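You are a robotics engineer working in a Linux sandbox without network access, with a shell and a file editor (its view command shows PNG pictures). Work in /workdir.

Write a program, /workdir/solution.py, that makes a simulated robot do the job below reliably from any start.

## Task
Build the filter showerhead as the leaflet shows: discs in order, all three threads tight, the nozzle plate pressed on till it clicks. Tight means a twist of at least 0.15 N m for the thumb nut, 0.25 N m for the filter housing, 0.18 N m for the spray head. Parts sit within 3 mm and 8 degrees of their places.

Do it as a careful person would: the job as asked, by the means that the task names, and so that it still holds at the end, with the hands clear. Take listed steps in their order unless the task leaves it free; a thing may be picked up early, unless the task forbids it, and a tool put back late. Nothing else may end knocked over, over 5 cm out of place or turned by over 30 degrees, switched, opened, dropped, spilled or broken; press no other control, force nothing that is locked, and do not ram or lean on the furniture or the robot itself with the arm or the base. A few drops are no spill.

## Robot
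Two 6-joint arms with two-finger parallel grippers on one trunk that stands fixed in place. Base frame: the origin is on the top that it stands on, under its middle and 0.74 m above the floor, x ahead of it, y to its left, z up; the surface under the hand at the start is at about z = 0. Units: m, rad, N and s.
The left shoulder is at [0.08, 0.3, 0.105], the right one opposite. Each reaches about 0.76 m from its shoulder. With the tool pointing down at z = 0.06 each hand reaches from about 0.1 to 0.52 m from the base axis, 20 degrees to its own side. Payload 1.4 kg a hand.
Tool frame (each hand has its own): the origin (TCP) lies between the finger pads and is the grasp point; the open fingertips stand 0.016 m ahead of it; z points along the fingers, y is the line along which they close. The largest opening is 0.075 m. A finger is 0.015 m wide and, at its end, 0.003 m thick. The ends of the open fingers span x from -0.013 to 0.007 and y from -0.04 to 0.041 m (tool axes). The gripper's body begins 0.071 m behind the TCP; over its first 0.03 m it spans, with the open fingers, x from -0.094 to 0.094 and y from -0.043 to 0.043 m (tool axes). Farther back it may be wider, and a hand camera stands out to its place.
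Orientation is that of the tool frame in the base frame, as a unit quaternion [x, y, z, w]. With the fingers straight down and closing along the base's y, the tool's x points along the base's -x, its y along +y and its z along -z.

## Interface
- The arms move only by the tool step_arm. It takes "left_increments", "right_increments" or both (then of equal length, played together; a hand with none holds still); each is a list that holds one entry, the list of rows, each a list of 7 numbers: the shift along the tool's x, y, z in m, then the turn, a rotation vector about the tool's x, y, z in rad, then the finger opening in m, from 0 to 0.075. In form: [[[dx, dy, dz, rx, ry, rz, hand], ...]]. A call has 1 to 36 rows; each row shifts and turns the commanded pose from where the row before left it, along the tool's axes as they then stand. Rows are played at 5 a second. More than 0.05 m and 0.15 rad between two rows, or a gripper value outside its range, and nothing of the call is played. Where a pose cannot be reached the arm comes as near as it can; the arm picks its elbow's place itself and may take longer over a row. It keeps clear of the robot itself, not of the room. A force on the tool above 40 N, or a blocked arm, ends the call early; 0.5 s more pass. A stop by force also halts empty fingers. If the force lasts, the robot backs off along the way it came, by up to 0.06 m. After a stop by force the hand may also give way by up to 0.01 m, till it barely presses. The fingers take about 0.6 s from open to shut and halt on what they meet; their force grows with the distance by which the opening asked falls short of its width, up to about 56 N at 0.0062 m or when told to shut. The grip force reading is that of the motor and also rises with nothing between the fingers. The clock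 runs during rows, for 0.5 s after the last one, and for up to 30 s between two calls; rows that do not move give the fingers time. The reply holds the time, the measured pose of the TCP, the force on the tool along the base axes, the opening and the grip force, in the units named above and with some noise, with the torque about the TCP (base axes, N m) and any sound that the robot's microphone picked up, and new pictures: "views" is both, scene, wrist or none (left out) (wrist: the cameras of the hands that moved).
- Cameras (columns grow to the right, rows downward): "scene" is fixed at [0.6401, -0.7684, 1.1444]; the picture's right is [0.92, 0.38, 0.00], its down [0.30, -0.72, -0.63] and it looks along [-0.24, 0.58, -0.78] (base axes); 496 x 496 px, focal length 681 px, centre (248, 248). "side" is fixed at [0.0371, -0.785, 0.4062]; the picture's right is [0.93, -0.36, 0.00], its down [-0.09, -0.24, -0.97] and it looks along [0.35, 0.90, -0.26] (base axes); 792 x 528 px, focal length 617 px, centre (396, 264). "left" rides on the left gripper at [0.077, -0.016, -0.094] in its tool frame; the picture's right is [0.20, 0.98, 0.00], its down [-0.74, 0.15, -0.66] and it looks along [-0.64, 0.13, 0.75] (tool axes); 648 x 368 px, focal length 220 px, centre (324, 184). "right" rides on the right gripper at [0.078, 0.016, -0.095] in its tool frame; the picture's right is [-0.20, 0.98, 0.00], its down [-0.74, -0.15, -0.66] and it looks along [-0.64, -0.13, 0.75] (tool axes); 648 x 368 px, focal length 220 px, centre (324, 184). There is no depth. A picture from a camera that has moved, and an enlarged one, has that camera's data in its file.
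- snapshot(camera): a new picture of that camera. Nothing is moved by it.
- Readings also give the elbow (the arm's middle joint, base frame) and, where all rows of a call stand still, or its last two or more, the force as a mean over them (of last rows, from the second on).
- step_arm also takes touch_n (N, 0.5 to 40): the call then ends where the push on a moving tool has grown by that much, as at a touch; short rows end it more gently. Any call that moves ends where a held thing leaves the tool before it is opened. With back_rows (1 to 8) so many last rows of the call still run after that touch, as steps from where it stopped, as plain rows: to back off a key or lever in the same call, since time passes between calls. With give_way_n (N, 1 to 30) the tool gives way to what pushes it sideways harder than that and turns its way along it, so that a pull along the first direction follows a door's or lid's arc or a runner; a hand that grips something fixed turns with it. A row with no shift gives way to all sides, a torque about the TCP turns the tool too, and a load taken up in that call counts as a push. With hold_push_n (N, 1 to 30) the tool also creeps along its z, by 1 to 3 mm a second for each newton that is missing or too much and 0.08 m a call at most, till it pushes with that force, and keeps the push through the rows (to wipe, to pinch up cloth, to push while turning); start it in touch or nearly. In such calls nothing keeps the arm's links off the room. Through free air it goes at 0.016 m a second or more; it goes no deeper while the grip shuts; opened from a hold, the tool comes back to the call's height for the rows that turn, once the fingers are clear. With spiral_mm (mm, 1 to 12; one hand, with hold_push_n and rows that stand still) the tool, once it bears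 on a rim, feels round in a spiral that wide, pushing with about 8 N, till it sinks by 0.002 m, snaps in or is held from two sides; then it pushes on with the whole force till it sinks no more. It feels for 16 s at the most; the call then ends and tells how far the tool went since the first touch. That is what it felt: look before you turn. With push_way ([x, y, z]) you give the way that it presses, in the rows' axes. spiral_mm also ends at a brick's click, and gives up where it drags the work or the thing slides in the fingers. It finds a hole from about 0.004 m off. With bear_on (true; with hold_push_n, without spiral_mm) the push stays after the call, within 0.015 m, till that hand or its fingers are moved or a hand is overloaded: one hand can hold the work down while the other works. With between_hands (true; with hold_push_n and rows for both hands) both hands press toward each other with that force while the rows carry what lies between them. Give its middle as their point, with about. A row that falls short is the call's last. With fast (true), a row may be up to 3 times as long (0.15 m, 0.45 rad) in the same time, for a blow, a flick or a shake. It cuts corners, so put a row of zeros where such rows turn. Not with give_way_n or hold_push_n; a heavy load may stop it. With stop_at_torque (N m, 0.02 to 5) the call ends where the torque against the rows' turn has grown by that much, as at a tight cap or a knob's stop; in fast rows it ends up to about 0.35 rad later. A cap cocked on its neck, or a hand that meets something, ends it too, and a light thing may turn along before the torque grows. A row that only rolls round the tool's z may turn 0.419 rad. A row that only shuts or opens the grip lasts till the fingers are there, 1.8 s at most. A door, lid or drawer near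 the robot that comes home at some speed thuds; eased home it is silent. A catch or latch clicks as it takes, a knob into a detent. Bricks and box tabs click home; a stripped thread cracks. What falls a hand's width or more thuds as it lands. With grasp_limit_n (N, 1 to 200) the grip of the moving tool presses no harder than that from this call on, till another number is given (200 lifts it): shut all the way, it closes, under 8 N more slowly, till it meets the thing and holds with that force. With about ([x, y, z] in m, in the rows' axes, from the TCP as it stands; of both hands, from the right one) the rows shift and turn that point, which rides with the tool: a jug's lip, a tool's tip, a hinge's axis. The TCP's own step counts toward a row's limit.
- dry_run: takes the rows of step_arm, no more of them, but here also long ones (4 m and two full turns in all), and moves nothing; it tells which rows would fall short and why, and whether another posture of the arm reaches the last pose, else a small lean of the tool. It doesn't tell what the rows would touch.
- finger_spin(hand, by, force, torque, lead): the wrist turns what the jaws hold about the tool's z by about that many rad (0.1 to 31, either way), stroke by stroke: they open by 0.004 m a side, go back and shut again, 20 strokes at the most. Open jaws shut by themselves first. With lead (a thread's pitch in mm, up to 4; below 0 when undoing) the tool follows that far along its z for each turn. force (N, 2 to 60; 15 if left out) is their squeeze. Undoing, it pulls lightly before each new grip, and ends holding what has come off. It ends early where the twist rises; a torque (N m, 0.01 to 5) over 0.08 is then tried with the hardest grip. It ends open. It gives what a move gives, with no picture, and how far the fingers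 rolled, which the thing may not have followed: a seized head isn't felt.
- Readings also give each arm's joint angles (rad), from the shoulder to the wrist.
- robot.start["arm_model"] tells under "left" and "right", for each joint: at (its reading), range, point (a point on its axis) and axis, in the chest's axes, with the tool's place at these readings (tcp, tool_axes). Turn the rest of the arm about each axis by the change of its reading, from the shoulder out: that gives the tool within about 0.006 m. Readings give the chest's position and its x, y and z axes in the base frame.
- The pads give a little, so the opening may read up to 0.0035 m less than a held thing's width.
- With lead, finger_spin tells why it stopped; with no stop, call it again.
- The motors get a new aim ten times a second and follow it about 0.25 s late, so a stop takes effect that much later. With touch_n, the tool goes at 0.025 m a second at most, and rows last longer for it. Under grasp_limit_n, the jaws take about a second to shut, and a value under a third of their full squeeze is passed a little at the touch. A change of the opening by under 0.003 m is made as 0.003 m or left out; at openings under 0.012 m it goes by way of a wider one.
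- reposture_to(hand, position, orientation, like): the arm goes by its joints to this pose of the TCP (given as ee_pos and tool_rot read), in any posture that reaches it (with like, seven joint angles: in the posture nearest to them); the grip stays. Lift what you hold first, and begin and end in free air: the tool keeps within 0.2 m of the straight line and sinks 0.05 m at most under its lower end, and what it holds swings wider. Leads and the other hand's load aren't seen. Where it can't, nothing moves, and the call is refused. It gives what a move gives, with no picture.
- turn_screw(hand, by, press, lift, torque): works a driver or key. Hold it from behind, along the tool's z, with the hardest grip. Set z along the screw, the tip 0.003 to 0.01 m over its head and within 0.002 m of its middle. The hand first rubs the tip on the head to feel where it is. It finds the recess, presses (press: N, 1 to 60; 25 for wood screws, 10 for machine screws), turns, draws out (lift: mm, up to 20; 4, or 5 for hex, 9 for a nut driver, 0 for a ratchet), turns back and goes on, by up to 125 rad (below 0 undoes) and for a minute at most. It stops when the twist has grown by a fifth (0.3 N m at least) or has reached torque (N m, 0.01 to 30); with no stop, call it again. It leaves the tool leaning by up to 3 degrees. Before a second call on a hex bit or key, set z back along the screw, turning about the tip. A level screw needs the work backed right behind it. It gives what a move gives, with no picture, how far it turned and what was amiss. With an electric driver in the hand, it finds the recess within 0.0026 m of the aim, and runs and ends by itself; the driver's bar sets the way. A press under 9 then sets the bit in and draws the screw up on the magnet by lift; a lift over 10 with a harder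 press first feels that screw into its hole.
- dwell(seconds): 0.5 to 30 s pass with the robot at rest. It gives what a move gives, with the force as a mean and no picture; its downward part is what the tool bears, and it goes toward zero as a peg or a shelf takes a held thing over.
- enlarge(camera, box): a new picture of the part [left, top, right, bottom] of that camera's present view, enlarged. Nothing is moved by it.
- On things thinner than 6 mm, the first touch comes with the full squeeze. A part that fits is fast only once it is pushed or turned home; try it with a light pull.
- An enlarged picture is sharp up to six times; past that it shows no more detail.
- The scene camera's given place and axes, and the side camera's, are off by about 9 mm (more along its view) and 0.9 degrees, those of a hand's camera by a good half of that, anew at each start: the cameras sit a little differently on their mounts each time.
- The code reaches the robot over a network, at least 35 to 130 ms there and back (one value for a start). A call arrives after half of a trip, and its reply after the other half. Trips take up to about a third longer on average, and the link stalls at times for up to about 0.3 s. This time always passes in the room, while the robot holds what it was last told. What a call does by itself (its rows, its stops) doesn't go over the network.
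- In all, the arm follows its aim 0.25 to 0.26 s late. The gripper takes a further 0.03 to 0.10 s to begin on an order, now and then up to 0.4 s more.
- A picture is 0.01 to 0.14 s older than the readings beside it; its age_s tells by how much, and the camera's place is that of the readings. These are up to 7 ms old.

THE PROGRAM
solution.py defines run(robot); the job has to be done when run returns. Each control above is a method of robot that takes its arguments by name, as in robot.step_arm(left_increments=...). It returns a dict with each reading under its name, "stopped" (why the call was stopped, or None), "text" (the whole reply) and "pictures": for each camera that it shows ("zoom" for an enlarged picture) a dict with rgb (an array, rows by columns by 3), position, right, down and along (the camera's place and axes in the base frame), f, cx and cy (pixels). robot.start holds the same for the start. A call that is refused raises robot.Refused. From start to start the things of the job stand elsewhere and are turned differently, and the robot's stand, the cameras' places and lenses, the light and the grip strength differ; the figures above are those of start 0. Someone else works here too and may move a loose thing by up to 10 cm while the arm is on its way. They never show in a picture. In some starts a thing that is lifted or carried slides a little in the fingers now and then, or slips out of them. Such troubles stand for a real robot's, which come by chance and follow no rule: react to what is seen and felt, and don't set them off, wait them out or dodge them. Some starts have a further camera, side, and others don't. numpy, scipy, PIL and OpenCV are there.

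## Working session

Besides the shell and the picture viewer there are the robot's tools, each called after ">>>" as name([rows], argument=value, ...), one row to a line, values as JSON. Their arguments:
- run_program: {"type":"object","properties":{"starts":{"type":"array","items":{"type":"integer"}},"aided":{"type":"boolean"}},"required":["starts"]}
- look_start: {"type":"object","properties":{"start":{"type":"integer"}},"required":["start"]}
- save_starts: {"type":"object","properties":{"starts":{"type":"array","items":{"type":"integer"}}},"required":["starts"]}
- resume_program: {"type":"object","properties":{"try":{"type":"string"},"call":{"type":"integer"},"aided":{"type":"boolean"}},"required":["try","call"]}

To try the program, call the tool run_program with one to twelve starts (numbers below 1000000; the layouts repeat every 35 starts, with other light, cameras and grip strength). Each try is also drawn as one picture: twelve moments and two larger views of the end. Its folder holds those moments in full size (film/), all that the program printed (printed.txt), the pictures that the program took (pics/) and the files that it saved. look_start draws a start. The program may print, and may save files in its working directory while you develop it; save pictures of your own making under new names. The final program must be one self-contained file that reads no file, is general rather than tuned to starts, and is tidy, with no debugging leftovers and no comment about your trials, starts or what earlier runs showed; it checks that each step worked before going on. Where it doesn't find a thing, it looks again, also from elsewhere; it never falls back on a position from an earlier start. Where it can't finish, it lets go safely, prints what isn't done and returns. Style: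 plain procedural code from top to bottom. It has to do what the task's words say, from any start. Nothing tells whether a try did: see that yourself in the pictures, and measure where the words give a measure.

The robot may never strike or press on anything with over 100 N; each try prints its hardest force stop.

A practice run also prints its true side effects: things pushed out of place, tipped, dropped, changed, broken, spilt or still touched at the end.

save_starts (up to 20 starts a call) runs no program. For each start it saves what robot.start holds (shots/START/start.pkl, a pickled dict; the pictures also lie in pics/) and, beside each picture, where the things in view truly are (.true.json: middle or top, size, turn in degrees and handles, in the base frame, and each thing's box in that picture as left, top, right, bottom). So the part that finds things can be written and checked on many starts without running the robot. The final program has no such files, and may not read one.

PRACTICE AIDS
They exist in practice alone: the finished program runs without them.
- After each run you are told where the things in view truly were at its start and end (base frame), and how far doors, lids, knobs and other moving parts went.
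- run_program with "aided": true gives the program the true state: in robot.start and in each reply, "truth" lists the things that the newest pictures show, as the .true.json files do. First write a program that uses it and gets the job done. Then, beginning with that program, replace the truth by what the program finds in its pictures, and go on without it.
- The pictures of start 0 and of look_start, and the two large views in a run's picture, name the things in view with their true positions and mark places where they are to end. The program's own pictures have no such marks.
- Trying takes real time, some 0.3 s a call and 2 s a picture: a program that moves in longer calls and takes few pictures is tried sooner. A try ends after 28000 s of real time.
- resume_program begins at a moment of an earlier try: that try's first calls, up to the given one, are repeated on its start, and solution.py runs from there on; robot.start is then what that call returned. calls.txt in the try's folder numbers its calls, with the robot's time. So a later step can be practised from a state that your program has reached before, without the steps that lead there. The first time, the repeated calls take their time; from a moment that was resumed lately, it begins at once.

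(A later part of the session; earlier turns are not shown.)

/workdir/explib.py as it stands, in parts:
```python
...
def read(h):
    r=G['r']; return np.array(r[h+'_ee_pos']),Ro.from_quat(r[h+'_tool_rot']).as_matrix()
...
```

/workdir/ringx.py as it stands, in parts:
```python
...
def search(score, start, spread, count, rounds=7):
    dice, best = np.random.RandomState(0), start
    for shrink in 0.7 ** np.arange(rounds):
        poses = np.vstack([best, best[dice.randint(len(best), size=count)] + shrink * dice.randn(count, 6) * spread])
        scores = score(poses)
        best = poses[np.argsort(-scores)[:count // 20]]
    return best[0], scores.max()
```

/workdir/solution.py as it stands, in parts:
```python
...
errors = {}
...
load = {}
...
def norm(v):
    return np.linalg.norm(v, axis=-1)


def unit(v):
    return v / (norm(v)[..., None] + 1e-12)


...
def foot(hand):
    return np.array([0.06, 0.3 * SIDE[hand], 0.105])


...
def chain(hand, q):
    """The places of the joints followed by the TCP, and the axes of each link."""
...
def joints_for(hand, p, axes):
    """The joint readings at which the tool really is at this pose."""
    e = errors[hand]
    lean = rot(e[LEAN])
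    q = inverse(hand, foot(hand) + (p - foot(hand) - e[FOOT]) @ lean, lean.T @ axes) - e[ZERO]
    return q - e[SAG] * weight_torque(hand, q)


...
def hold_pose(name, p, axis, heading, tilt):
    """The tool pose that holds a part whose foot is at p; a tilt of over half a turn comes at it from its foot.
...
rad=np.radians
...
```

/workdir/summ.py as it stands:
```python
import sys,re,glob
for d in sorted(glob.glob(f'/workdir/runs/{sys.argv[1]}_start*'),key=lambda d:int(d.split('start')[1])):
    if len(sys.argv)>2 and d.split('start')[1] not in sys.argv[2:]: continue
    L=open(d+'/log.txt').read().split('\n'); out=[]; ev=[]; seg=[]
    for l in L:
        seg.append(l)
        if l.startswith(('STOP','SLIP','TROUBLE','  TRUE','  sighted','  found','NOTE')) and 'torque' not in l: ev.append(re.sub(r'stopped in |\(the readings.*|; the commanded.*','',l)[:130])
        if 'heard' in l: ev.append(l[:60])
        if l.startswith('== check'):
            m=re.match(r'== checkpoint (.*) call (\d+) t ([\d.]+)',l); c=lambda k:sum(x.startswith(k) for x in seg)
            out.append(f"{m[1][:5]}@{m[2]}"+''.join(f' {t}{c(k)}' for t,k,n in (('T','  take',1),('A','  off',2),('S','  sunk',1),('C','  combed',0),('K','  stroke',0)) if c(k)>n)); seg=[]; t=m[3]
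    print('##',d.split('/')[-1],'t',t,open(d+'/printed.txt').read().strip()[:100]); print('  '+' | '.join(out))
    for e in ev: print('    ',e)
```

>>> run_program(starts=[1029,1031,1037,1038,1040,1035], aided=true)

```text
start 1029: the program ran to its end; ended at 2406 s after 1597 calls; force stops 0; side effects: none; picture: runs/081_start1029/film.png
truly, at the start (base frame, m): housing seal middle [0.29, -0.165, 0.02], turned -90.0 degrees; mesh screen middle [0.368, -0.132, 0.004], turned -132.0 degrees; copper filter disc middle [0.274, 0.214, 0.007], turned 71.0 degrees; calcium filter disc middle [0.263, -0.05, 0.007], turned 98.0 degrees; carbon filter disc middle [0.336, 0.399, 0.007], turned -124.0 degrees; clay filter disc middle [0.195, 0.368, 0.007], turned -157.0 degrees; zeolite filter disc middle [0.445, 0.186, 0.007], turned 177.0 degrees; mesh screen middle [0.4, 0.306, 0.004], turned -34.0 degrees; flow limiter middle [0.527, -0.029, 0.01], turned -22.0 degrees; rubber washer middle [0.303, -0.231, 0.016], turned -89.0 degrees; thumb nut middle [0.37, 0.216, 0.007], turned 33.0 degrees; filter housing middle [0.595, -0.367, 0.029], turned -82.0 degrees; spray head middle [0.238, 0.04, 0.031], turned 164.0 degrees; nozzle plate middle [0.457, -0.195, 0.007], turned 102.0 degrees; leaflet middle [0.659, 0.27, 0.133], turned -91.0 degrees; masking tape middle [0.68, -0.56, 0.013], turned -95.0 degrees
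truly, at the end (base frame, m): housing seal middle [0.359, 0.0, 0.063], turned -49.0 degrees; mesh screen middle [0.36, -0.001, 0.151], turned -79.0 degrees; copper filter disc middle [0.359, 0.0, 0.088], turned 43.0 degrees; calcium filter disc middle [0.359, 0.0, 0.101], turned 106.0 degrees; carbon filter disc middle [0.361, -0.001, 0.114], turned 173.0 degrees; clay filter disc middle [0.361, 0.0, 0.127], turned 79.0 degrees; zeolite filter disc middle [0.361, 0.0, 0.14], turned 151.0 degrees; mesh screen middle [0.361, 0.0, 0.078], turned -90.0 degrees; flow limiter middle [0.36, 0.0, 0.195], turned -23.0 degrees; rubber washer middle [0.36, 0.0, 0.199], turned -44.0 degrees; thumb nut middle [0.36, 0.0, 0.161], turned -3.0 degrees; filter housing middle [0.36, 0.0, 0.131], turned -149.0 degrees; spray head middle [0.36, 0.0, 0.214], turned 136.0 degrees; nozzle plate middle [0.36, 0.0, 0.243], turned 102.0 degrees; leaflet middle [0.659, 0.27, 0.133], turned -91.0 degrees

start 1031: the program ran to its end; ended at 2008 s after 1231 calls; force stops 0; side effects: none; picture: runs/081_start1031/film.png
truly, at the start (base frame, m): housing seal middle [0.23, -0.039, 0.02], turned -135.0 degrees; mesh screen middle [0.33, 0.105, 0.004], turned 95.0 degrees; copper filter disc middle [0.488, 0.123, 0.007], turned -64.0 degrees; calcium filter disc middle [0.516, 0.287, 0.007], turned -72.0 degrees; carbon filter disc middle [0.432, 0.189, 0.007], turned 23.0 degrees; clay filter disc middle [0.555, 0.071, 0.007], turned 90.0 degrees; zeolite filter disc middle [0.479, -0.101, 0.007], turned 44.0 degrees; mesh screen middle [0.596, 0.182, 0.004], turned 154.0 degrees; flow limiter middle [0.396, -0.188, 0.01], turned -65.0 degrees; rubber washer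 middle [0.184, -0.085, 0.02], turned -135.0 degrees; thumb nut middle [0.586, 0.335, 0.007], turned 172.0 degrees; filter housing middle [0.332, -0.091, 0.029], turned -9.0 degrees; spray head middle [0.289, -0.186, 0.031], turned -117.0 degrees; nozzle plate middle [0.153, -0.216, 0.007], turned -16.0 degrees; leaflet middle [0.745, -0.039, 0.133], turned -136.0 degrees
truly, at the end (base frame, m): housing seal middle [0.395, 0.029, 0.063], turned -128.0 degrees; mesh screen middle [0.396, 0.028, 0.151], turned 95.0 degrees; copper filter disc middle [0.396, 0.028, 0.088], turned -36.0 degrees; calcium filter disc middle [0.396, 0.028, 0.101], turned -110.0 degrees; carbon filter disc middle [0.397, 0.028, 0.114], turned -1.0 degrees; clay filter disc middle [0.396, 0.028, 0.127], turned 71.0 degrees; zeolite filter disc middle [0.396, 0.028, 0.14], turned 36.0 degrees; mesh screen middle [0.396, 0.028, 0.078], turned 146.0 degrees; flow limiter middle [0.396, 0.028, 0.195], turned -33.0 degrees; rubber washer middle [0.396, 0.028, 0.199], turned 117.0 degrees; thumb nut middle [0.396, 0.028, 0.161], turned 114.0 degrees; filter housing middle [0.396, 0.028, 0.131], turned -135.0 degrees; spray head middle [0.396, 0.028, 0.214], turned -91.0 degrees; nozzle plate middle [0.396, 0.028, 0.243], turned 20.0 degrees; masking tape middle [0.226, -0.594, 0.013], turned -140.0 degrees

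start 1037: the program ran to its end; ended at 2109 s after 1318 calls; force stops 0; side effects: none; picture: runs/081_start1037/film.png
truly, at the start (base frame, m): housing seal middle [0.29, -0.165, 0.02], turned -90.0 degrees; mesh screen middle [0.37, 0.136, 0.004], turned 70.0 degrees; copper filter disc middle [0.267, 0.157, 0.007], turned -20.0 degrees; calcium filter disc middle [0.303, 0.235, 0.007], turned -49.0 degrees; carbon filter disc middle [0.471, -0.046, 0.007], turned -55.0 degrees; clay filter disc middle [0.33, 0.321, 0.007], turned -141.0 degrees; zeolite filter disc middle [0.482, 0.215, 0.007], turned 109.0 degrees; mesh screen middle [0.46, 0.131, 0.004], turned 41.0 degrees; flow limiter middle [0.537, -0.054, 0.01], turned 75.0 degrees; rubber washer middle [0.278, -0.228, 0.016], turned -95.0 degrees; thumb nut middle [0.249, -0.015, 0.007], turned -114.0 degrees; filter housing middle [0.508, -0.423, 0.029], turned -59.0 degrees; spray head middle [0.37, -0.405, 0.031], turned 143.0 degrees; nozzle plate middle [0.529, -0.236, 0.007], turned -1.0 degrees; leaflet middle [0.659, 0.214, 0.133], turned -92.0 degrees; masking tape middle [0.68, -0.56, 0.013], turned -95.0 degrees
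truly, at the end (base frame, m): housing seal middle [0.36, 0.001, 0.063], turned -48.0 degrees; mesh screen middle [0.361, 0.0, 0.151], turned 47.0 degrees; copper filter disc middle [0.36, 0.001, 0.088], turned -29.0 degrees; calcium filter disc middle [0.361, 0.0, 0.101], turned -83.0 degrees; carbon filter disc middle [0.361, 0.0, 0.114], turned -24.0 degrees; clay filter disc middle [0.36, -0.001, 0.127], turned 166.0 degrees; zeolite filter disc middle [0.36, 0.0, 0.14], turned 66.0 degrees; flow limiter middle [0.36, 0.0, 0.195], turned 95.0 degrees; rubber washer middle [0.359, 0.0, 0.199], turned -30.0 degrees; thumb nut middle [0.36, 0.0, 0.161], turned -56.0 degrees; filter housing middle [0.36, 0.0, 0.131], turned 126.0 degrees; spray head middle [0.36, 0.0, 0.214], turned -31.0 degrees; nozzle plate middle [0.36, 0.0, 0.243], turned 35.0 degrees; leaflet middle [0.659, 0.214, 0.133], turned -92.0 degrees
A mishap: the spray head slipped out of the fingers.

start 1038: the program ran to its end; ended at 2182 s after 1365 calls; force stops 0; side effects: none; picture: runs/081_start1038/film.png
truly, at the start (base frame, m): housing seal middle [0.338, -0.217, 0.02], turned -89.0 degrees; mesh screen middle [0.281, 0.196, 0.004], turned 170.0 degrees; copper filter disc middle [0.391, 0.22, 0.007], turned -18.0 degrees; calcium filter disc middle [0.223, 0.298, 0.007], turned -141.0 degrees; carbon filter disc middle [0.29, 0.07, 0.007], turned -129.0 degrees; clay filter disc middle [0.376, 0.138, 0.007], turned 124.0 degrees; zeolite filter disc middle [0.456, -0.193, 0.007], turned 177.0 degrees; mesh screen middle [0.474, 0.125, 0.004], turned -62.0 degrees; flow limiter middle [0.308, -0.015, 0.01], turned -79.0 degrees; rubber washer middle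 [0.34, -0.28, 0.02], turned -90.0 degrees; thumb nut middle [0.479, 0.037, 0.007], turned -37.0 degrees; filter housing middle [0.417, -0.421, 0.029], turned 172.0 degrees; spray head middle [0.454, -0.294, 0.031], turned 107.0 degrees; nozzle plate middle [0.237, -0.027, 0.007], turned 61.0 degrees; leaflet middle [0.683, 0.204, 0.133], turned -93.0 degrees
truly, at the end (base frame, m): housing seal middle [0.409, -0.05, 0.063], turned -54.0 degrees; mesh screen middle [0.411, -0.05, 0.151], turned 143.0 degrees; copper filter disc middle [0.41, -0.051, 0.088], turned -57.0 degrees; calcium filter disc middle [0.41, -0.05, 0.101], turned 111.0 degrees; carbon filter disc middle [0.411, -0.05, 0.114], turned -132.0 degrees; clay filter disc middle [0.411, -0.05, 0.127], turned 100.0 degrees; zeolite filter disc middle [0.41, -0.05, 0.14], turned -157.0 degrees; mesh screen middle [0.411, -0.05, 0.078], turned -80.0 degrees; thumb nut middle [0.41, -0.05, 0.161], turned 32.0 degrees; filter housing middle [0.41, -0.05, 0.131], turned 123.0 degrees; spray head middle [0.41, -0.05, 0.214], turned 129.0 degrees; nozzle plate middle [0.41, -0.05, 0.243], turned 37.0 degrees
A mishap: the clay disc slipped out of the fingers.
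A mishap: the thumb nut slipped out of the fingers.

start 1040: the program ran to its end; ended at 2147 s after 1310 calls; force stops 0; side effects: none; picture: runs/081_start1040/film.png
truly, at the start (base frame, m): housing seal middle [0.265, 0.067, 0.02], turned -135.0 degrees; mesh screen middle [0.539, 0.232, 0.004], turned -106.0 degrees; copper filter disc middle [0.671, 0.401, 0.007], turned 169.0 degrees; calcium filter disc middle [0.55, 0.346, 0.007], turned 131.0 degrees; carbon filter disc middle [0.403, 0.228, 0.007], turned 68.0 degrees; clay filter disc middle [0.453, 0.518, 0.007], turned -86.0 degrees; zeolite filter disc middle [0.531, 0.105, 0.007], turned -159.0 degrees; mesh screen middle [0.452, -0.046, 0.004], turned 87.0 degrees; flow limiter middle [0.336, 0.145, 0.01], turned -1.0 degrees; rubber washer middle [0.217, 0.028, 0.016], turned -150.0 degrees; thumb nut middle [0.494, 0.305, 0.007], turned 68.0 degrees; filter housing middle [0.298, -0.011, 0.029], turned -130.0 degrees; spray head middle [0.239, 0.291, 0.031], turned -76.0 degrees; nozzle plate middle [0.511, -0.112, 0.007], turned 52.0 degrees; masking tape middle [0.262, -0.488, 0.013], turned -140.0 degrees; leaflet middle [0.807, 0.144, 0.133], turned -129.0 degrees
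truly, at the end (base frame, m): housing seal middle [0.431, 0.133, 0.063], turned -114.0 degrees; mesh screen middle [0.432, 0.135, 0.078], turned -167.0 degrees; copper filter disc middle [0.432, 0.135, 0.088], turned 150.0 degrees; calcium filter disc middle [0.432, 0.134, 0.101], turned 100.0 degrees; carbon filter disc middle [0.432, 0.135, 0.114], turned 109.0 degrees; clay filter disc middle [0.432, 0.135, 0.127], turned -139.0 degrees; zeolite filter disc middle [0.432, 0.135, 0.14], turned 173.0 degrees; mesh screen middle [0.432, 0.134, 0.151], turned 133.0 degrees; flow limiter middle [0.431, 0.135, 0.195], turned -16.0 degrees; rubber washer middle [0.431, 0.135, 0.198], turned -96.0 degrees; thumb nut middle [0.431, 0.134, 0.161], turned 36.0 degrees; filter housing middle [0.431, 0.134, 0.131], turned 152.0 degrees; spray head middle [0.431, 0.134, 0.214], turned -63.0 degrees; nozzle plate middle [0.431, 0.134, 0.243], turned 71.0 degrees; masking tape middle [0.262, -0.488, 0.013], turned -140.0 degrees

start 1035: the program ran to its end; ended at 2068 s after 1286 calls; force stops 0; side effects: none; picture: runs/081_start1035/film.png
truly, at the start (base frame, m): housing seal middle [0.34, -0.215, 0.02], turned -90.0 degrees; mesh screen middle [0.508, 0.066, 0.004], turned 161.0 degrees; copper filter disc middle [0.478, 0.172, 0.007], turned 124.0 degrees; calcium filter disc middle [0.419, 0.343, 0.007], turned 155.0 degrees; carbon filter disc middle [0.27, -0.051, 0.007], turned 85.0 degrees; clay filter disc middle [0.177, -0.003, 0.007], turned 30.0 degrees; zeolite filter disc middle [0.524, 0.245, 0.007], turned 6.0 degrees; mesh screen middle [0.525, -0.083, 0.004], turned 160.0 degrees; flow limiter middle [0.323, -0.033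, 0.01], turned 84.0 degrees; rubber washer middle [0.34, -0.276, 0.016], turned -94.0 degrees; thumb nut middle [0.349, 0.224, 0.007], turned 51.0 degrees; filter housing middle [0.542, -0.355, 0.029], turned 5.0 degrees; spray head middle [0.233, -0.327, 0.031], turned -155.0 degrees; nozzle plate middle [0.65, -0.147, 0.007], turned -84.0 degrees; leaflet middle [0.699, 0.148, 0.133], turned -93.0 degrees
truly, at the end (base frame, m): housing seal middle [0.409, -0.05, 0.063], turned -60.0 degrees; mesh screen middle [0.411, -0.05, 0.078], turned 144.0 degrees; copper filter disc middle [0.41, -0.051, 0.088], turned 94.0 degrees; calcium filter disc middle [0.41, -0.051, 0.101], turned 101.0 degrees; carbon filter disc middle [0.41, -0.05, 0.114], turned 152.0 degrees; clay filter disc middle [0.411, -0.05, 0.127], turned 54.0 degrees; zeolite filter disc middle [0.411, -0.05, 0.14], turned 151.0 degrees; mesh screen middle [0.41, -0.049, 0.151], turned 162.0 degrees; flow limiter middle [0.41, -0.051, 0.195], turned 42.0 degrees; rubber washer middle [0.41, -0.05, 0.199], turned -151.0 degrees; thumb nut middle [0.41, -0.05, 0.161], turned 60.0 degrees; filter housing middle [0.41, -0.05, 0.131], turned 139.0 degrees; spray head middle [0.41, -0.05, 0.214], turned -165.0 degrees; nozzle plate middle [0.41, -0.05, 0.243], turned -48.0 degrees
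A mishap: the zeolite disc slipped out of the fingers.
A mishap: the zeolite disc slipped out of the fingers.
A mishap: the thumb nut slipped out of the fingers.
A mishap: the flow limiter slipped out of the fingers.
```

```bash
cd /workdir; for s in 1038 1029; do echo "--- $s"; awk '/checkpoint housing/{f=1} f; /checkpoint washer/{f=0}' runs/081_start$s/log.txt | grep -E "take|grip|tower|off|sunk|ring|hooked|TROUBLE|TEXT|checkpoint" | cut -c1-100; done; python summ.py 081 2>/dev/null | cut -c1-260 | head -60
```

```text
--- 1038
== checkpoint housing call 1062 t 1721.5 cpu 146 MB 505 wall 18822
  take [42. 48.] [305. -13.   0.] [0. 0. 1.]
  grip n1076 F [ 0.1 -0.4  0.8] w 0.0122 g 6.4
  tower 1081 right 0.56 [  0.6  -0.1 203.5] [-0.4 -0.5] [-2.6 -1.2  0.3]
  tower 1082 left 0.30 [  1.4   0.3 202.9] [-0.8  1.4] [-2.5  1.8 -0.2]
  off [ 1.2  0.3 -0.6] [0.5 0. ]
  sunk [ -0.2  -0.  189.3] n1091 F [0.7 0.  0.5] w 0.0122 g 6.1
  tower 1103 left 0.66 [  0.5  -0.4 185.6] [ 1.  -0.9] [-2.5  1.8 -0.2]
== checkpoint flow limiter call 1103 t 1770.7 cpu 148 MB 505 wall 18856
  take [42.  0.] [ 338. -278.   17.] [0.01 0.02 1.  ]
  grip n1117 F [ 0.6 -0.9 -0.6] w 0.0139 g 2.5
  tower 1122 right 0.29 [ -1.6  -0.2 214.8] [-0.2 -0.8] [-3.1 -1.2  0.2]
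  tower 1123 left 0.28 [  1.3  -0.1 214. ] [-1.1 -0.6] [-1.5  1.3  0. ]
  off [0.2 0.9 1.4] [-0.7 -1.1]
  sunk [ -0.7  -0.3 207.6] n1127 F [1.6 1.2 0.5] w 0.0139 g 2.1
  ring 1136 r 36 0.87 high 11.2 [-0.2  0.5] [-32.  -8.]
  ring 1141 r 90 0.74 high 12.3 [-2.1 -0.1] [-32. -12.]
  hooked -5.1 5.0 207.0 n1162 F [-0.9 -0.6 -0.3] w 0.0149 g 0.1
  ring 1165 r 90 0.89 high 0.4 [0.4 1.4] [-1.  1.]
== checkpoint washer call 1166 t 1857.4 cpu 157 MB 505 wall 18917
--- 1029
== checkpoint housing call 1237 t 1869.6 cpu 142 MB 508 wall 18915
  take [ 42. -54.] [537. -24.   0.] [0. 0. 1.]
  take [46. 42.] [619.  17.   0.] [0. 0. 1.]
  grip n1273 F [0.9 0.4 0.2] w 0.0121 g 8.7
  tower 1278 right 0.66 [  2.1   2.1 202.6] [1.1 1.1] [-0.5 -2.3 -0.2]
  tower 1279 left 0.36 [  2.8   1.6 202.8] [-0.6  2.8] [-2.9  2.2 -0.2]
  off [ 2.2  2.1 -1.4] [1.2 1.2]
  tower 1281 right 0.59 [  0.8   0.2 203.2] [0.7 0. ] [-2.6 -2.5  0.1]
  tower 1282 left 0.36 [  0.8  -0.6 203.3] [-0.3 -0.3] [-2.9  2.3 -0.2]
  off [ 0.3 -0.2 -0.8] [-0.1 -0.5]
  sunk [ -0.2  -0.5 189.1] n1292 F [-0.2  0.7  0.4] w 0.0121 g 9.1
  tower 1297 left 0.63 [  0.5  -0.4 185.6] [ 1.  -0.9] [-2.9  2.1 -0.2]
== checkpoint flow limiter call 1297 t 1950.8 cpu 147 MB 508 wall 18967
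  take [42.  0.] [ 310. -227.   13.] [ 0.56 -0.02  0.83]
  grip n1311 F [0.5 0.4 0.3] w 0.0128 g 3.2
  tower 1317 right 0.35 [  2.3  -2.  210.5] [13.3  7.1] [-2.4 -1.8  0.2]
  tower 1318 left 0.28 [  1.    1.3 214.4] [-1.5 -0.5] [-2.5  2.  -0.1]
  off [ 3.7 -1.  -0.9] [ 0.4 -1.3]
  tower 1321 right 0.32 [ -1.1   3.3 211.8] [ 2.  -0.8] [-2.  -1.4  0. ]
  tower 1322 left 0.36 [  0.4   0.4 212.6] [ 0.2 -2. ] [-2.4  1.9 -0.1]
  off [-2.1  2.5 -0.8] [ 0.2 -2. ]
  tower 1326 right 0.37 [ -0.2   2.1 212.7] [ 0.9 -1.6] [-2.1 -2.7  0.2]
  tower 1327 left 0.34 [ -0.7   1.2 213.3] [ 2.3 -1.9] [-2.4  1.9 -0.1]
  off [-0.9  1.5 -0. ] [ 1.5 -1.3]
  sunk [  0.8   0.2 206.9] n1331 F [0.4 0.5 1.6] w 0.0128 g 3.6
  ring 1339 r 42 0.87 high 13.2 [-0.3 -0.3] [ 29. -28.]
  hooked -4.7 4.7 206.4 n1356 F [ 0.8 -0.3 -0.2] w 0.0151 g 0.1
  ring 1361 r 42 0.86 high 8.2 [ 0.2 -0.2] [ 17. -17.]
  ring 1366 r 42 0.87 high 8.2 [ 0.3 -0.2] [ 17. -16.]
  ring 1388 r 42 0.89 high -0.2 [-0.4  0.4] [0. 0.]
== checkpoint washer call 1389 t 2063.7 cpu 161 MB 508 wall 19063
## 081_start1029 t 2406.2 
  surve@56 | seal@181 C3 | first@258 T2 | coppe@322 T2 | calci@453 T2 A4 | carbo@539 | clay @647 A4 | zeoli@753 A4 | secon@868 T3 | thumb@1080 K19 | housi@1237 A3 K11 | flow @1297 T2 | washe@1389 A3 C1 | spray@1529 K10 | nozzl@1597
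       sighted 0.81 [203. 139.]
       sighted 0.28 [330. -33.]
       found 0.73 [204. 139.   5.] [0. 0. 1.]
       sighted 0.57 [619.  12.]
       found 0.82 [619.  17.  10.] [0. 0. 1.]
       TEXT 1591 heard: snap
## 081_start1031 t 2007.5 
  surve@57 | seal@129 C1 | first@178 | coppe@246 T2 | calci@294 | carbo@338 | clay @385 | zeoli@435 | secon@480 | thumb@682 K18 | housi@852 K12 | flow @893 | washe@989 T2 C1 | spray@1139 K11 | nozzl@1231 T2
       sighted 0.68 [577. 136.]
       found 0.83 [577. 134.   7.] [0. 0. 1.]
       TEXT 1225 heard: snap
## 081_start1035 t 2068.3 A mishap: the zeolite disc slipped out of the fingers.
A mishap: the zeolite disc slipped out of the
  surve@56 | seal@126 C1 | first@174 | coppe@216 | calci@263 | carbo@305 | clay @355 | zeoli@472 T3 | secon@527 | thumb@739 T2 K17 | housi@944 T2 A4 K11 | flow @1025 T2 S2 | washe@1079 C1 | spray@1219 K10 | nozzl@1286
     STOP 375 row 5 (left hand): the held thing left the tool
     TROUBLE the zeolite disc slipped out of the fingers
       TRUE zeolite disc [521 230   7] tilt 0 yaw 25.0 size [0.046, 0.046, 0.013]
       sighted 0.88 [512. 230.]
       sighted 0.25 [491. 211.]
       sighted 0.25 [531. 206.]
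       found 0.75 [513. 228.   7.] [0. 0. 1.]
     STOP 405 row 10 (left hand): the held thing left the tool
       TEXT 405 heard: thud
     TROUBLE the zeolite disc slipped out of the fingers
       TRUE zeolite disc [507   6   7] tilt 0 yaw 117.0 size [0.046, 0.046, 0.013]
       sighted 0.8 [501.   4.]
       found 0.7 [499.   4.   7.] [0. 0. 1.]
     STOP 544 row 7 (left hand): the held thing left the tool
     TROUBLE the thumb nut slipped out of the fingers
       TRUE thumb nut [366 219   7] tilt 180 yaw 94.0 size [0.028, 0.028, 0.013]
       sighted 0.62 [360. 218.]
       found 0.75 [357. 218.   7.] [0. 0. 1.]
     STOP 961 row 10 (left hand): the held thing left the tool
       TEXT 961 heard: thud
     TROUBLE the flow limiter slipped out of the fingers
       TRUE flow limiter [ 189 -189    7] tilt 90 yaw -53.0 size [0.013, 0.013, 0.02]
       sighted 0.81 [ 183. -191.]
       found 0.76 [ 183. -192.    7.] [0.79 0.61 0.  ]
       TEXT 1280 heard: snap
## 081_start1037 t 2108.7 A mishap: the spray head slipped out of the fingers.
  surve@56 | seal@179 C3 | first@228 | coppe@299 T2 | calci@343 | carbo@387 | clay @439 | zeoli@491 | secon@535 | thumb@752 S2 K20 | housi@941 T2 K12 | flow @989 | washe@1089 T2 C1 | spray@1257 T2 K10 | nozzl@1318
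     STOP 1105 row 18 (right hand): the held thing left the tool
       TEXT 1105 heard: thud
     TROUBLE the spray head slipped out of the fingers
       TRUE spray head [ 423 -361   24] tilt 73 yaw 148.0 size [0.058, 0.058, 0.062]
       sighted 0.83 [381. -90.]
       sighted 0.79 [ 437. -352.]
       sighted 0.55 [ 426. -377.]
       found 0.2 [367. -58.  35.] [ 0.89  0.28 -0.35]
       found 0.63 [ 436. -361.   24.] [-0.59 -0.75  0.3 ]
       TEXT 1312 heard: snap
## 081_start1038 t 2181.5 A mishap: the clay disc slipped out of the fingers.
A mishap: the thumb nut slipped out of the finge
  surve@56 | seal@123 C1 | first@172 | coppe@219 | calci@264 | carbo@312 | clay @390 T2 | zeoli@439 | secon@552 T3 | thumb@884 T6 K22 | housi@1062 T2 K12 | flow @1103 | washe@1166 | spray@1304 K10 | nozzl@1365
     STOP 327 row 7 (left hand): the held thing left the tool
     TROUBLE the clay disc slipped out of the fingers
       TRUE clay disc [375 140   7] tilt 0 yaw 127.0 size [0.046, 0.046, 0.013]
       sighted 0.7 [370. 142.]
```

View /workdir/runs/081_start1038/film.png

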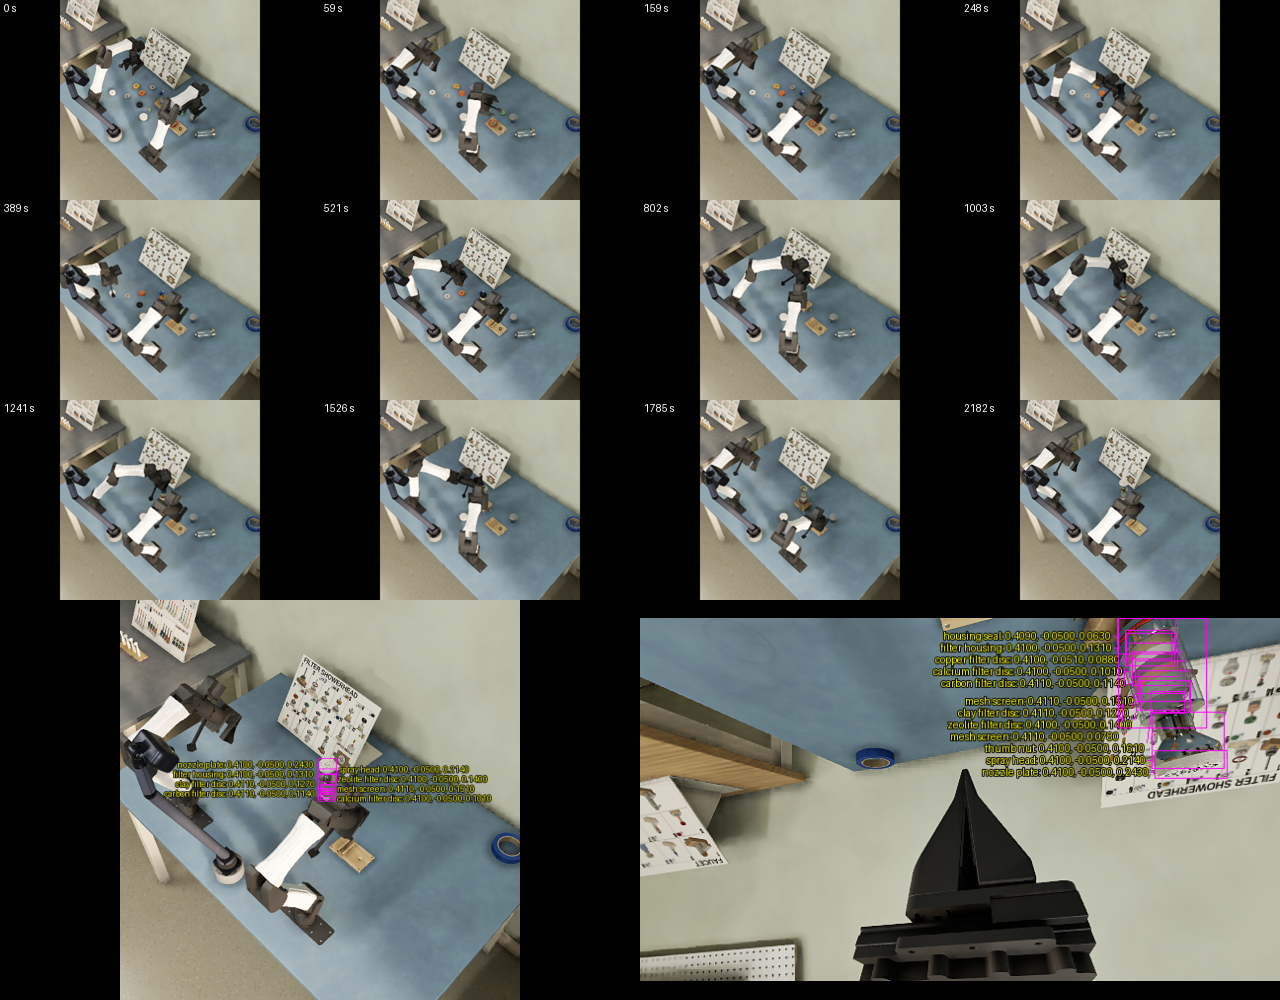

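```bash
cd /workdir && awk '/checkpoint zeolite/{f=1} f; /screw/{if(f)exit}' runs/081_start1038/log.txt | cut -c1-130
```

```text
== checkpoint zeolite disc call 439 t 669.3 cpu 109 MB 505 wall 17996
second mesh None inf shift (np.float64(0.014469176053501953), 'left')
  take [ 30. -24.] [276. 198.   0.] [0. 0. 1.]
  look 443 second mesh 0.75 [-0.   1.8  1. ] [0. 0. 1.]
  look 446 second mesh 0.79 [-0.6 -0.6  0.3] [0. 0. 1.]
  at [ 0.1 -0.3  0. ]
  grip n454 F [-1.3  0.8  0.5] w 0.0432 g 10.7
second mesh right 0.01 shift (inf,)
  take [34. 24.] [ 200. -160.    0.] [0. 0. 1.]
  look 474 second mesh 0.79 [ 2.4 -0.3 -0.1] [0. 0. 1.]
  look 477 second mesh 0.80 [ 0.3  0.2 -0.1] [0. 0. 1.]
  at [-0.8 -0.2 15.1]
  grip n488 F [ 0.4  0.2 -1. ] w 0.0 g 12.1
  sighted 0.65 [ 203. -163.]
  found 0.8 [ 203. -160.    4.] [0. 0. 1.]
second mesh left 0.01 shift (inf,)
  take [ 34. -72.] [ 203. -160.    0.] [0. 0. 1.]
  look 506 second mesh 0.76 [-1.6 -0.3  0.5] [0. 0. 1.]
  look 509 second mesh 0.72 [-0.2  0.1 -0.2] [0. 0. 1.]
  at [-0.1 -1.  -0.2]
  grip n519 F [ 0.4 -0.3  1.5] w 0.0427 g 13.2
  tower 525 left 0.69 [ -0.9  -0.1 176.5] [-0.4 -0.2] [ 1.   0.4 -0.1]
  tower 526 right 0.64 [ -0.9   0.2 176.5] [-0.6 -0.2] [-0.8  0.4 -0.2]
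  off [-1.1  0.1  0.5] [-0.5 -0.1]
  sunk [ -0.3   0.6 161.1] n538 F [ 1.  -1.2  0. ] w 0.0427 g 13.2
  landed [  0.3  -0.1 146.7] n549 F [-0.1 -0.4  1.7] w 0.0427 g 13.6
  tower 552 right 0.82 [  0.2   0.1 146.8] [ 0.2 -0. ] [-0.5  0.2 -0. ]
== checkpoint second mesh call 552 t 827.4 cpu 121 MB 505 wall 18111
thumb nut left 0.02 shift (inf,)
  take [ 38. -60.] [476.  40.   0.] [0. 0. 1.]
  look 556 thumb nut 0.80 [-2.  -1.3 -1.7] [0. 0. 1.]
  look 558 thumb nut 0.79 [ 0.3  0.4 -0.1] [0. 0. 1.]
  at [ 0.3 -0.2  0.3]
  grip n566 F [-1.4  0.   0.9] w 0.025 g 29.4
STOP 568 stopped in row 25 (left hand): the held thing left the tool; the commanded pose is now the measured one
  TEXT 568 heard: thud
TROUBLE the thumb nut slipped out of the fingers
  TRUE thumb nut [505  49  13] tilt 90 yaw 133.0 size [0.028, 0.028, 0.013]
  sighted 0.3 [505.  68.]
  found 0.58 [503.  53.  16.] [-0.68 -0.73 -0.  ]
thumb nut left 1.55 shift (inf, None)
  take [  90. -174.] [508.  58.  16.] [-0.68 -0.73 -0.  ]
  look 587 thumb nut 0.67 [ 6.4  1.8 -2.5] [-0.72 -0.69 -0.  ]
  look 589 thumb nut 0.70 [-6.2 -2.9 -1. ] [-0.73 -0.69 -0.  ]
thumb nut left 5.48 shift (inf, None)
  take [  90. -180.] [508.  57.  12.] [-0.73 -0.69 -0.  ]
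  look 593 thumb nut 0.61 [10.7  8.1  0.3] [-0.72 -0.7  -0.03]
  look 597 thumb nut 0.26 [-1.   0.5 -1.4] [-0.69 -0.72 -0.04]
  sighted 0.35 [507.  50.]
  found 0.65 [510.  57.  14.] [-0.72 -0.69 -0.01]
thumb nut left 1.87 shift (inf, None)
  take [  90. -174.] [515.  62.  14.] [-0.72 -0.69 -0.01]
  look 611 thumb nut 0.70 [-2.3 -3.1 -1.1] [-0.73 -0.69 -0.  ]
  look 615 thumb nut 0.68 [-5.2 -2.6 -0.5] [-0.72 -0.69 -0.  ]
thumb nut left 6.1 shift (inf, None)
  take [  90. -180.] [508.  56.  12.] [-0.72 -0.69 -0.  ]
  look 619 thumb nut 0.60 [ 9.9  8.1 -0.4] [-0.72 -0.69 -0.03]
  look 621 thumb nut 0.27 [ 0.7  1.1 -1.7] [-0.7  -0.71 -0.05]
  sighted 0.35 [507.  50.]
  found 0.67 [512.  58.  14.] [ 0.72  0.69 -0.  ]
thumb nut left 1.67 shift (inf, None)
  take [ 90. -18.] [507.  53.  14.] [ 0.72  0.69 -0.  ]
  look 635 thumb nut 0.57 [-12.   -8.3  -1.3] [0.73 0.68 0.  ]
  look 637 thumb nut 0.75 [ 0.   0.4 -1.4] [0.73 0.68 0.  ]
  at [ 0.1 -0.3  1.6]
  grip n654 F [ 0.3 -0.5  0.7] w 0.0269 g 27.2
  tower 661 left 0.70 [  1.2   1.3 176.4] [ 0.6 -0.5] [ 0.4 -0.9  0.3]
  tower 662 right 0.47 [  0.3   2.5 174.7] [ 0.9 -0.1] [-1.7 -0.5 -0.2]
  off [ 0.1  2.2 -0.1] [ 0.5 -0.3]
  tower 666 left 0.69 [  1.6  -0.5 175. ] [ 0.2 -0.4] [ 0.5 -1.   0.3]
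  tower 667 right 0.44 [  0.7   0.5 173.7] [-1.5 -0.3] [-1.6 -0.4 -0.2]
  off [ 0.6  0.3 -1.4] [-0.6  0.2]
  sunk [ -0.1  -0.2 164. ] n691 F [-5.3  5.5  2.6] w 0.0269 g 27.6
  screw left [  38.  -48.    2. -103.]
```

```bash
cd /workdir && for d in runs/080_* runs/081_*; do echo "$d: $(grep -A3 twists $d/log.txt | tr '\n' ' ' | grep -oE 'twists \[[^]]*\]' | sed -E 's/twists \[//; s/\]//' | awk '{printf "(%d: %s %s %s) ", NF, $(NF>2?NF-2:1), $(NF>1?NF-1:1), $NF}')"; done
```

```text
runs/080_start27: (10: 0.19 0.2 0.33) (9: 0.42 0.49 0.62) (8: 0.26 0.34 0.33) 
runs/080_start28: (2: 0.04 0.04 0.08) (25: 0.04 -0.01 -0.05) (6: 0.17 0.27 0.21) (10: 0.31 0.44 0.51) (7: 0.24 0.32 0.33) 
runs/080_start30: (12: 0.21 0.28 0.24) (5: 0.36 0.36 0.54) (8: 0.27 0.35 0.27) 
runs/080_start31: (7: 0.23 0.27 0.28) (8: 0.34 0.59 0.35) (6: 0.06 0.14 0.67) 
runs/080_start32: (13: 0.15 0.13 0.17) (4: 0.2 0.3 0.3) (8: 0.39 0.41 0.5) (13: 0.25 0.28 0.36) 
runs/080_start34: (3: 0.27 0.35 0.26) (3: 0.39 0.46 0.41) (9: 0.25 0.27 0.35) 
runs/081_start1029: (4: 0.1 0.13 0.11) (5: 0.24 0.23 0.24) (3: 0.22 0.44 0.66) (7: 0.29 0.29 0.35) 
runs/081_start1031: (20: 0.18 0.3 0.3) (8: 0.16 0.2 0.2) (9: 0.35 0.45 0.51) (8: 0.27 0.28 0.32) 
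runs/081_start1035: (5: 0.2 0.18 0.34) (4: 0.33 0.41 0.54) (6: 0.26 0.29 0.32) 
runs/081_start1037: (14: 0.26 0.29 0.3) (13: 0.3 0.32 0.31) (3: 0.2 0.45 0.72) (9: 0.29 0.26 0.31) 
runs/081_start1038: (18: 0.14 0.12 0.12) (6: 0.21 0.21 0.28) (4: 0.3 0.46 0.59) (10: 0.26 0.32 0.35) 
runs/081_start1040: (8: 0.19 0.32 0.26) (20: 0.1 0.29 0.18) (3: 0.22 0.45 0.59) (6: 0.28 0.3 0.36) 
```

```bash
cd /workdir && python - <<'E'
import glob,re,numpy as np
zs=[]
for d in sorted(glob.glob('runs/07[89]_*')+glob.glob('runs/08*')):
    t=open(d+'/log.txt').read()
    zs+=[(float(m.split()[-1]),d[5:]) for m in re.findall(r'  at \[([^\]]*)\]',t)]
print(len(zs),[z for z in zs if z[0]>1.5])
for d in sorted(glob.glob('runs/08*')):
    t=open(d+'/log.txt').read()
    s=t[t.index('  screw'):t.index('checkpoint thumb')]
    print(d[5:],s.split('\n')[0].strip(), 'strokes:',' '.join(f"{float(x)*100:.0f}" for x in re.findall(r'stroke \S+ (\S+)',s)))
    for m in re.findall(r'twists \[([^\]]*)\]\n  stroke (\S+)',s): print('     ',' '.join(f"{float(x)*100:.0f}" for x in m[0].split()),'@',m[1])
E
```

```text
388 [(1.8, '078_start29'), (13.2, '079_start15'), (15.2, '079_start23'), (7.0, '080_start31'), (10.4, '080_start31'), (1.6, '080_start32'), (5.9, '081_start1029'), (12.5, '081_start1029'), (8.1, '081_start1035'), (15.1, '081_start1038'), (1.6, '081_start1038')]
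080_start27 screw left [  38.  -36.   29. -101.] strokes: 2 5 2 7 1 3 6 3 3 8 3 5 1 4 4 -1 33
      5 13 14 14 15 17 16 19 20 33 @ -35.0
080_start28 screw left [  38.  -42.   28. -107.] strokes: 3 6 5 2 -0 3 -1 1 3 1 3 2 5 4 8 8 -5 21
      4 8 @ -106.0
      8 14 18 20 20 19 18 17 16 19 17 15 20 15 16 16 17 12 19 16 16 4 4 -1 -5 @ -67.0
      13 13 12 17 27 21 @ 14.0
080_start30 screw left [  30.  -36.   34. -106.] strokes: 4 5 2 1 6 4 5 9 6 2 8 4 2 2 0 24
      19 11 15 16 25 6 22 19 15 21 28 24 @ -82.0
080_start31 screw left [  38.  -42.   13. -107.] strokes: 0 4 2 -1 6 3 3 5 3 4 5 3 3 8 6 3 5 -2 28
      12 28 19 19 23 27 28 @ -5.0
080_start32 screw left [  34.  -36.   39. -106.] strokes: 5 3 0 8 5 1 1 5 4 3 3 4 4 4 17 30
      9 15 11 16 15 10 15 11 13 16 15 13 17 @ -106.0
      9 20 30 30 @ -39.0
080_start34 screw left [  38.  -42.    8. -112.] strokes: 3 5 4 1 6 7 3 6 7 8 4 7 7 9 2 6 8 4 26
      27 35 26 @ 4.0
081_start1029 screw left [  38.  -42.    8. -112.] strokes: 2 -2 4 3 5 8 4 8 1 6 5 6 5 3 3 5 -2 11 24
      7 10 13 11 @ -111.0
      12 12 24 23 24 @ -47.0
081_start1031 screw left [  38.  -36.   24. -101.] strokes: 4 -4 5 4 8 1 7 1 -1 7 6 -1 4 5 5 -1 4 30
      12 9 12 -1 7 7 6 13 22 12 16 17 25 19 20 19 20 18 30 30 @ 1.0
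081_start1035 screw right [ 38.  36. 101. -29.] strokes: 4 1 2 5 8 4 3 5 3 3 9 9 5 2 4 8 34
      18 16 20 18 34 @ 81.0
081_start1037 screw left [  38.  -42.    8. -107.] strokes: 8 1 -4 6 7 4 6 1 7 6 7 4 6 4 5 6 1 6 7 30
      10 11 12 15 12 17 14 14 18 15 16 26 29 30 @ -11.0
081_start1038 screw left [  38.  -48.    2. -103.] strokes: 3 8 5 7 4 5 8 8 0 8 2 2 7 11 2 7 1 5 1 8 12 28
      4 12 9 15 6 2 -1 -1 1 -1 10 15 14 15 12 14 12 12 @ -73.0
      14 20 24 21 21 28 @ -54.0
081_start1040 screw left [ 34. -24.  46. -94.] strokes: 1 6 5 6 4 6 -3 5 1 2 4 2 5 1 1 26
      24 14 16 14 18 19 32 26 @ -77.0
```

```bash
cd /workdir && cat > t_k.py <<'E'
import glob,re,numpy as np,pickle
exec(open('solution.py').read())
rows=[]
for d in sorted(glob.glob('runs/07[789]_*')+glob.glob('runs/08*')):
    L=open(d+'/log.txt').read().split('\n')
    errors.update(pickle.load(open(d+'/ck_survey.pkl','rb'))[1])
    for i,l in enumerate(L):
        if l.startswith('  at ['):
            z=float(l.strip('] ').split()[-1])
            j=max(k for k in range(i) if L[k].startswith('  take'))
            m=re.match(r"(.*) (left|right|None) (\S+) shift (.*)",L[j-1])
            if not m: continue
            name,hand=m[1],m[2]
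            s=re.search(r"\(([\d.e-]+)\), '(\w+)'",m[4])
            if s and float(s[1])+0.2<float(m[3]): hand=s[2]
            a,p,ax=[np.array(x.split(),float) for x in re.findall(r'\[([^\]]*)\]',L[j])]
            P,A=hold_pose(name,p/1000,unit(ax),rad(a[1]),rad(a[0]))
            q=joints_for(hand,P,A)
            w=chain(hand,q)[0][4]-foot(hand)
            rows.append((z,d[5:],name,hand,a,p,q.round(2),round(norm(w[:2])*1000),round(w[2]*1000),L[i+1][7:40]))
for r in rows:
    if r[0]>2: print(*r)
print()
for r in sorted(rows,key=lambda r:r[7])[:22]: print(*r)
E
python t_k.py
```

```text
5.2 077_start44 calcium disc left [ 34. -54.] [197.  98.   0.] [-1.03 -0.41  2.65  0.29 -0.04 -0.03] 186 77 n274 F [ 0.8  0.4 -0.6] w 0.0451 
13.2 079_start15 second mesh left [ 34. -30.] [225. 163.   0.] [-0.79 -0.57  2.72  0.41 -0.12 -0.26] 156 75 n442 F [1.  0.6 0.7] w 0.0 g 4.8
15.2 079_start23 second mesh right [34. 24.] [ 200. -160.    0.] [ 0.86 -0.57  2.72  0.49  0.25  0.38] 150 72 n600 F [-0.4  0.   0.9] w 0.0 g 5
7.0 080_start31 copper disc left [ 30. -24.] [214. 169.   0.] [-0.81 -0.53  2.69  0.53 -0.21 -0.32] 156 76 n269 F [0.8 0.6 1. ] w 0.0427 g 1
10.4 080_start31 carbon disc left [ 34. -36.] [209. 347.   0.] [ 0.66 -0.6   2.7   0.9   0.54  1.27] 123 72 n415 F [0.3 0.1 0.7] w 0.0435 g 1
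5.9 081_start1029 calcium disc left [34. -6.] [240. 200.   0.] [-0.68 -0.58  2.72  0.5  -0.28 -0.56] 150 74 n370 F [0.  0.1 1.4] w 0.0444 g 1
12.5 081_start1029 second mesh left [ 34. -36.] [200. 140.   0.] [-0.96 -0.58  2.73  0.44 -0.15 -0.35] 153 75 n806 F [0.1 0.  0. ] w 0.0 g 3.4
8.1 081_start1035 spray head right [50. 36.] [ 227. -330.    0.] [-0.79 -0.64  2.64  0.94 -0.84 -1.29] 125 91 n1095 F [ 0.9 -0.2  0.5] w 0.0559
15.1 081_start1038 second mesh right [34. 24.] [ 200. -160.    0.] [ 0.87 -0.56  2.72  0.49  0.25  0.39] 152 73 n488 F [ 0.4  0.2 -1. ] w 0.0 g 1

0.4 078_start17 first mesh left [42. 54.] [228. 325.   0.] [-0.35 -0.59  2.75  0.83 -0.71 -1.22] 122 60 n144 F [ 0.1 -0.9  4.3] w 0.0448 
10.4 080_start31 carbon disc left [ 34. -36.] [209. 347.   0.] [ 0.66 -0.6   2.7   0.9   0.54  1.27] 123 72 n415 F [0.3 0.1 0.7] w 0.0435 g 1
0.2 081_start1040 spray head left [ 50. -48.] [236. 292.   0.] [ 0.61 -0.64  2.64  0.96  0.87  1.39] 124 92 n1128 F [0.4 0.9 0. ] w 0.0568 g 
0.4 081_start1029 clay disc left [34. 78.] [202. 373.   0.] [ 0.12 -0.61  2.7   0.86 -0.55 -1.25] 125 74 n567 F [-0.2 -0.7  1.5] w 0.0444 
8.1 081_start1035 spray head right [50. 36.] [ 227. -330.    0.] [-0.79 -0.64  2.64  0.94 -0.84 -1.29] 125 91 n1095 F [ 0.9 -0.2  0.5] w 0.0559
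-0.1 078_start29 clay disc left [34. 42.] [212. 284.   0.] [-0.49 -0.6   2.7   0.86 -0.54 -1.15] 126 73 n362 F [-0.5 -1.1  0.5] w 0.0452 
0.3 079_start21 copper disc left [ 38. -90.] [175. 193.   0.] [-0.31 -0.59  2.72  0.81  0.64  1.15] 127 68 n178 F [-0.4  0.6  0. ] w 0.0435 
-0.3 081_start1038 calcium disc left [34. 54.] [217. 301.   0.] [-0.42 -0.61  2.69  0.85 -0.6  -1.34] 127 78 n234 F [ 0.3 -0.5  0.2] w 0.0437 
0.0 079_start23 calcium disc left [34. 54.] [218. 302.   0.] [-0.42 -0.61  2.69  0.85 -0.6  -1.33] 129 78 n340 F [-0.6  0.1  0.3] w 0.0432 
0.2 080_start31 clay disc left [34. 36.] [233. 279.   0.] [-0.44 -0.59  2.71  0.75 -0.53 -0.96] 133 72 n464 F [ 0.2 -0.2 -0.6] w 0.0451 
0.5 080_start30 thumb nut left [ 38. -12.] [162. 150.   0.] [-1.35 -0.58  2.7   0.71 -0.62 -1.03] 138 72 n529 F [-0.2 -0.4 -0.8] w 0.0255 
0.6 077_start59 copper disc left [38. 60.] [235. 350.   0.] [-0.12 -0.57  2.7   0.71 -0.61 -1.05] 139 72 n182 F [ 0.5 -0.6  0.3] w 0.0451 
-0.3 081_start1031 nozzle plate right [10.  0.] [ 157. -216.   -0.] [ 0.63 -0.52  2.63  0.91  0.1   0.64] 140 82 n1153 F [0.4 0.4 0.9] w 0.0569 g 
0.2 077_start45 zeolite disc left [34. 48.] [237. 306.   0.] [-0.3  -0.58  2.68  0.7  -0.57 -1.07] 142 79 n438 F [-0.5  0.2  4. ] w 0.0433 
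-0.0 078_start29 zeolite disc left [ 34. -24.] [144. 140.   0.] [-1.32 -0.57  2.7   0.65 -0.43 -0.81] 143 74 n407 F [-0.1 -0.6  0.4] w 0.0442 
-0.5 078_start17 nozzle plate right [ 42. -72.] [ 235. -394.    0.] [-0.11 -0.53  2.72  0.63  0.63  1.02] 144 63 n1247 F [ 0.7 -0.6  1.2] w 0.0572
-0.8 079_start21 housing left [  66. -180.] [200. 115.  29.] [ 0.02 -0.38  2.66  0.89  0.43 -1.6 ] 144 56 n731 F [-0.2  0.1  0.9] w 0.0567 
-0.4 077_start59 carbon disc left [ 34. 138.] [ 12. 490.  -0.] [ 1.62 -0.6   2.7   0.57 -0.44 -0.67] 147 80 n281 F [ 0.2 -1.1  0.1] w 0.0451 
15.2 079_start23 second mesh right [34. 24.] [ 200. -160.    0.] [ 0.86 -0.57  2.72  0.49  0.25  0.38] 150 72 n600 F [-0.4  0.   0.9] w 0.0 g 5
5.9 081_start1029 calcium disc left [34. -6.] [240. 200.   0.] [-0.68 -0.58  2.72  0.5  -0.28 -0.56] 150 74 n370 F [0.  0.1 1.4] w 0.0444 g 1
0.5 080_start32 copper disc left [38. 18.] [267. 276.   1.] [-0.34 -0.59  2.75  0.42 -0.38 -0.52] 151 71 n267 F [-0.1  0.9  0.5] w 0.0442 
0.4 080_start32 copper disc left [38. 18.] [268. 278.   1.] [-0.33 -0.59  2.75  0.41 -0.38 -0.51] 151 71 n296 F [-0.6 -0.1  0.8] w 0.0439 
```

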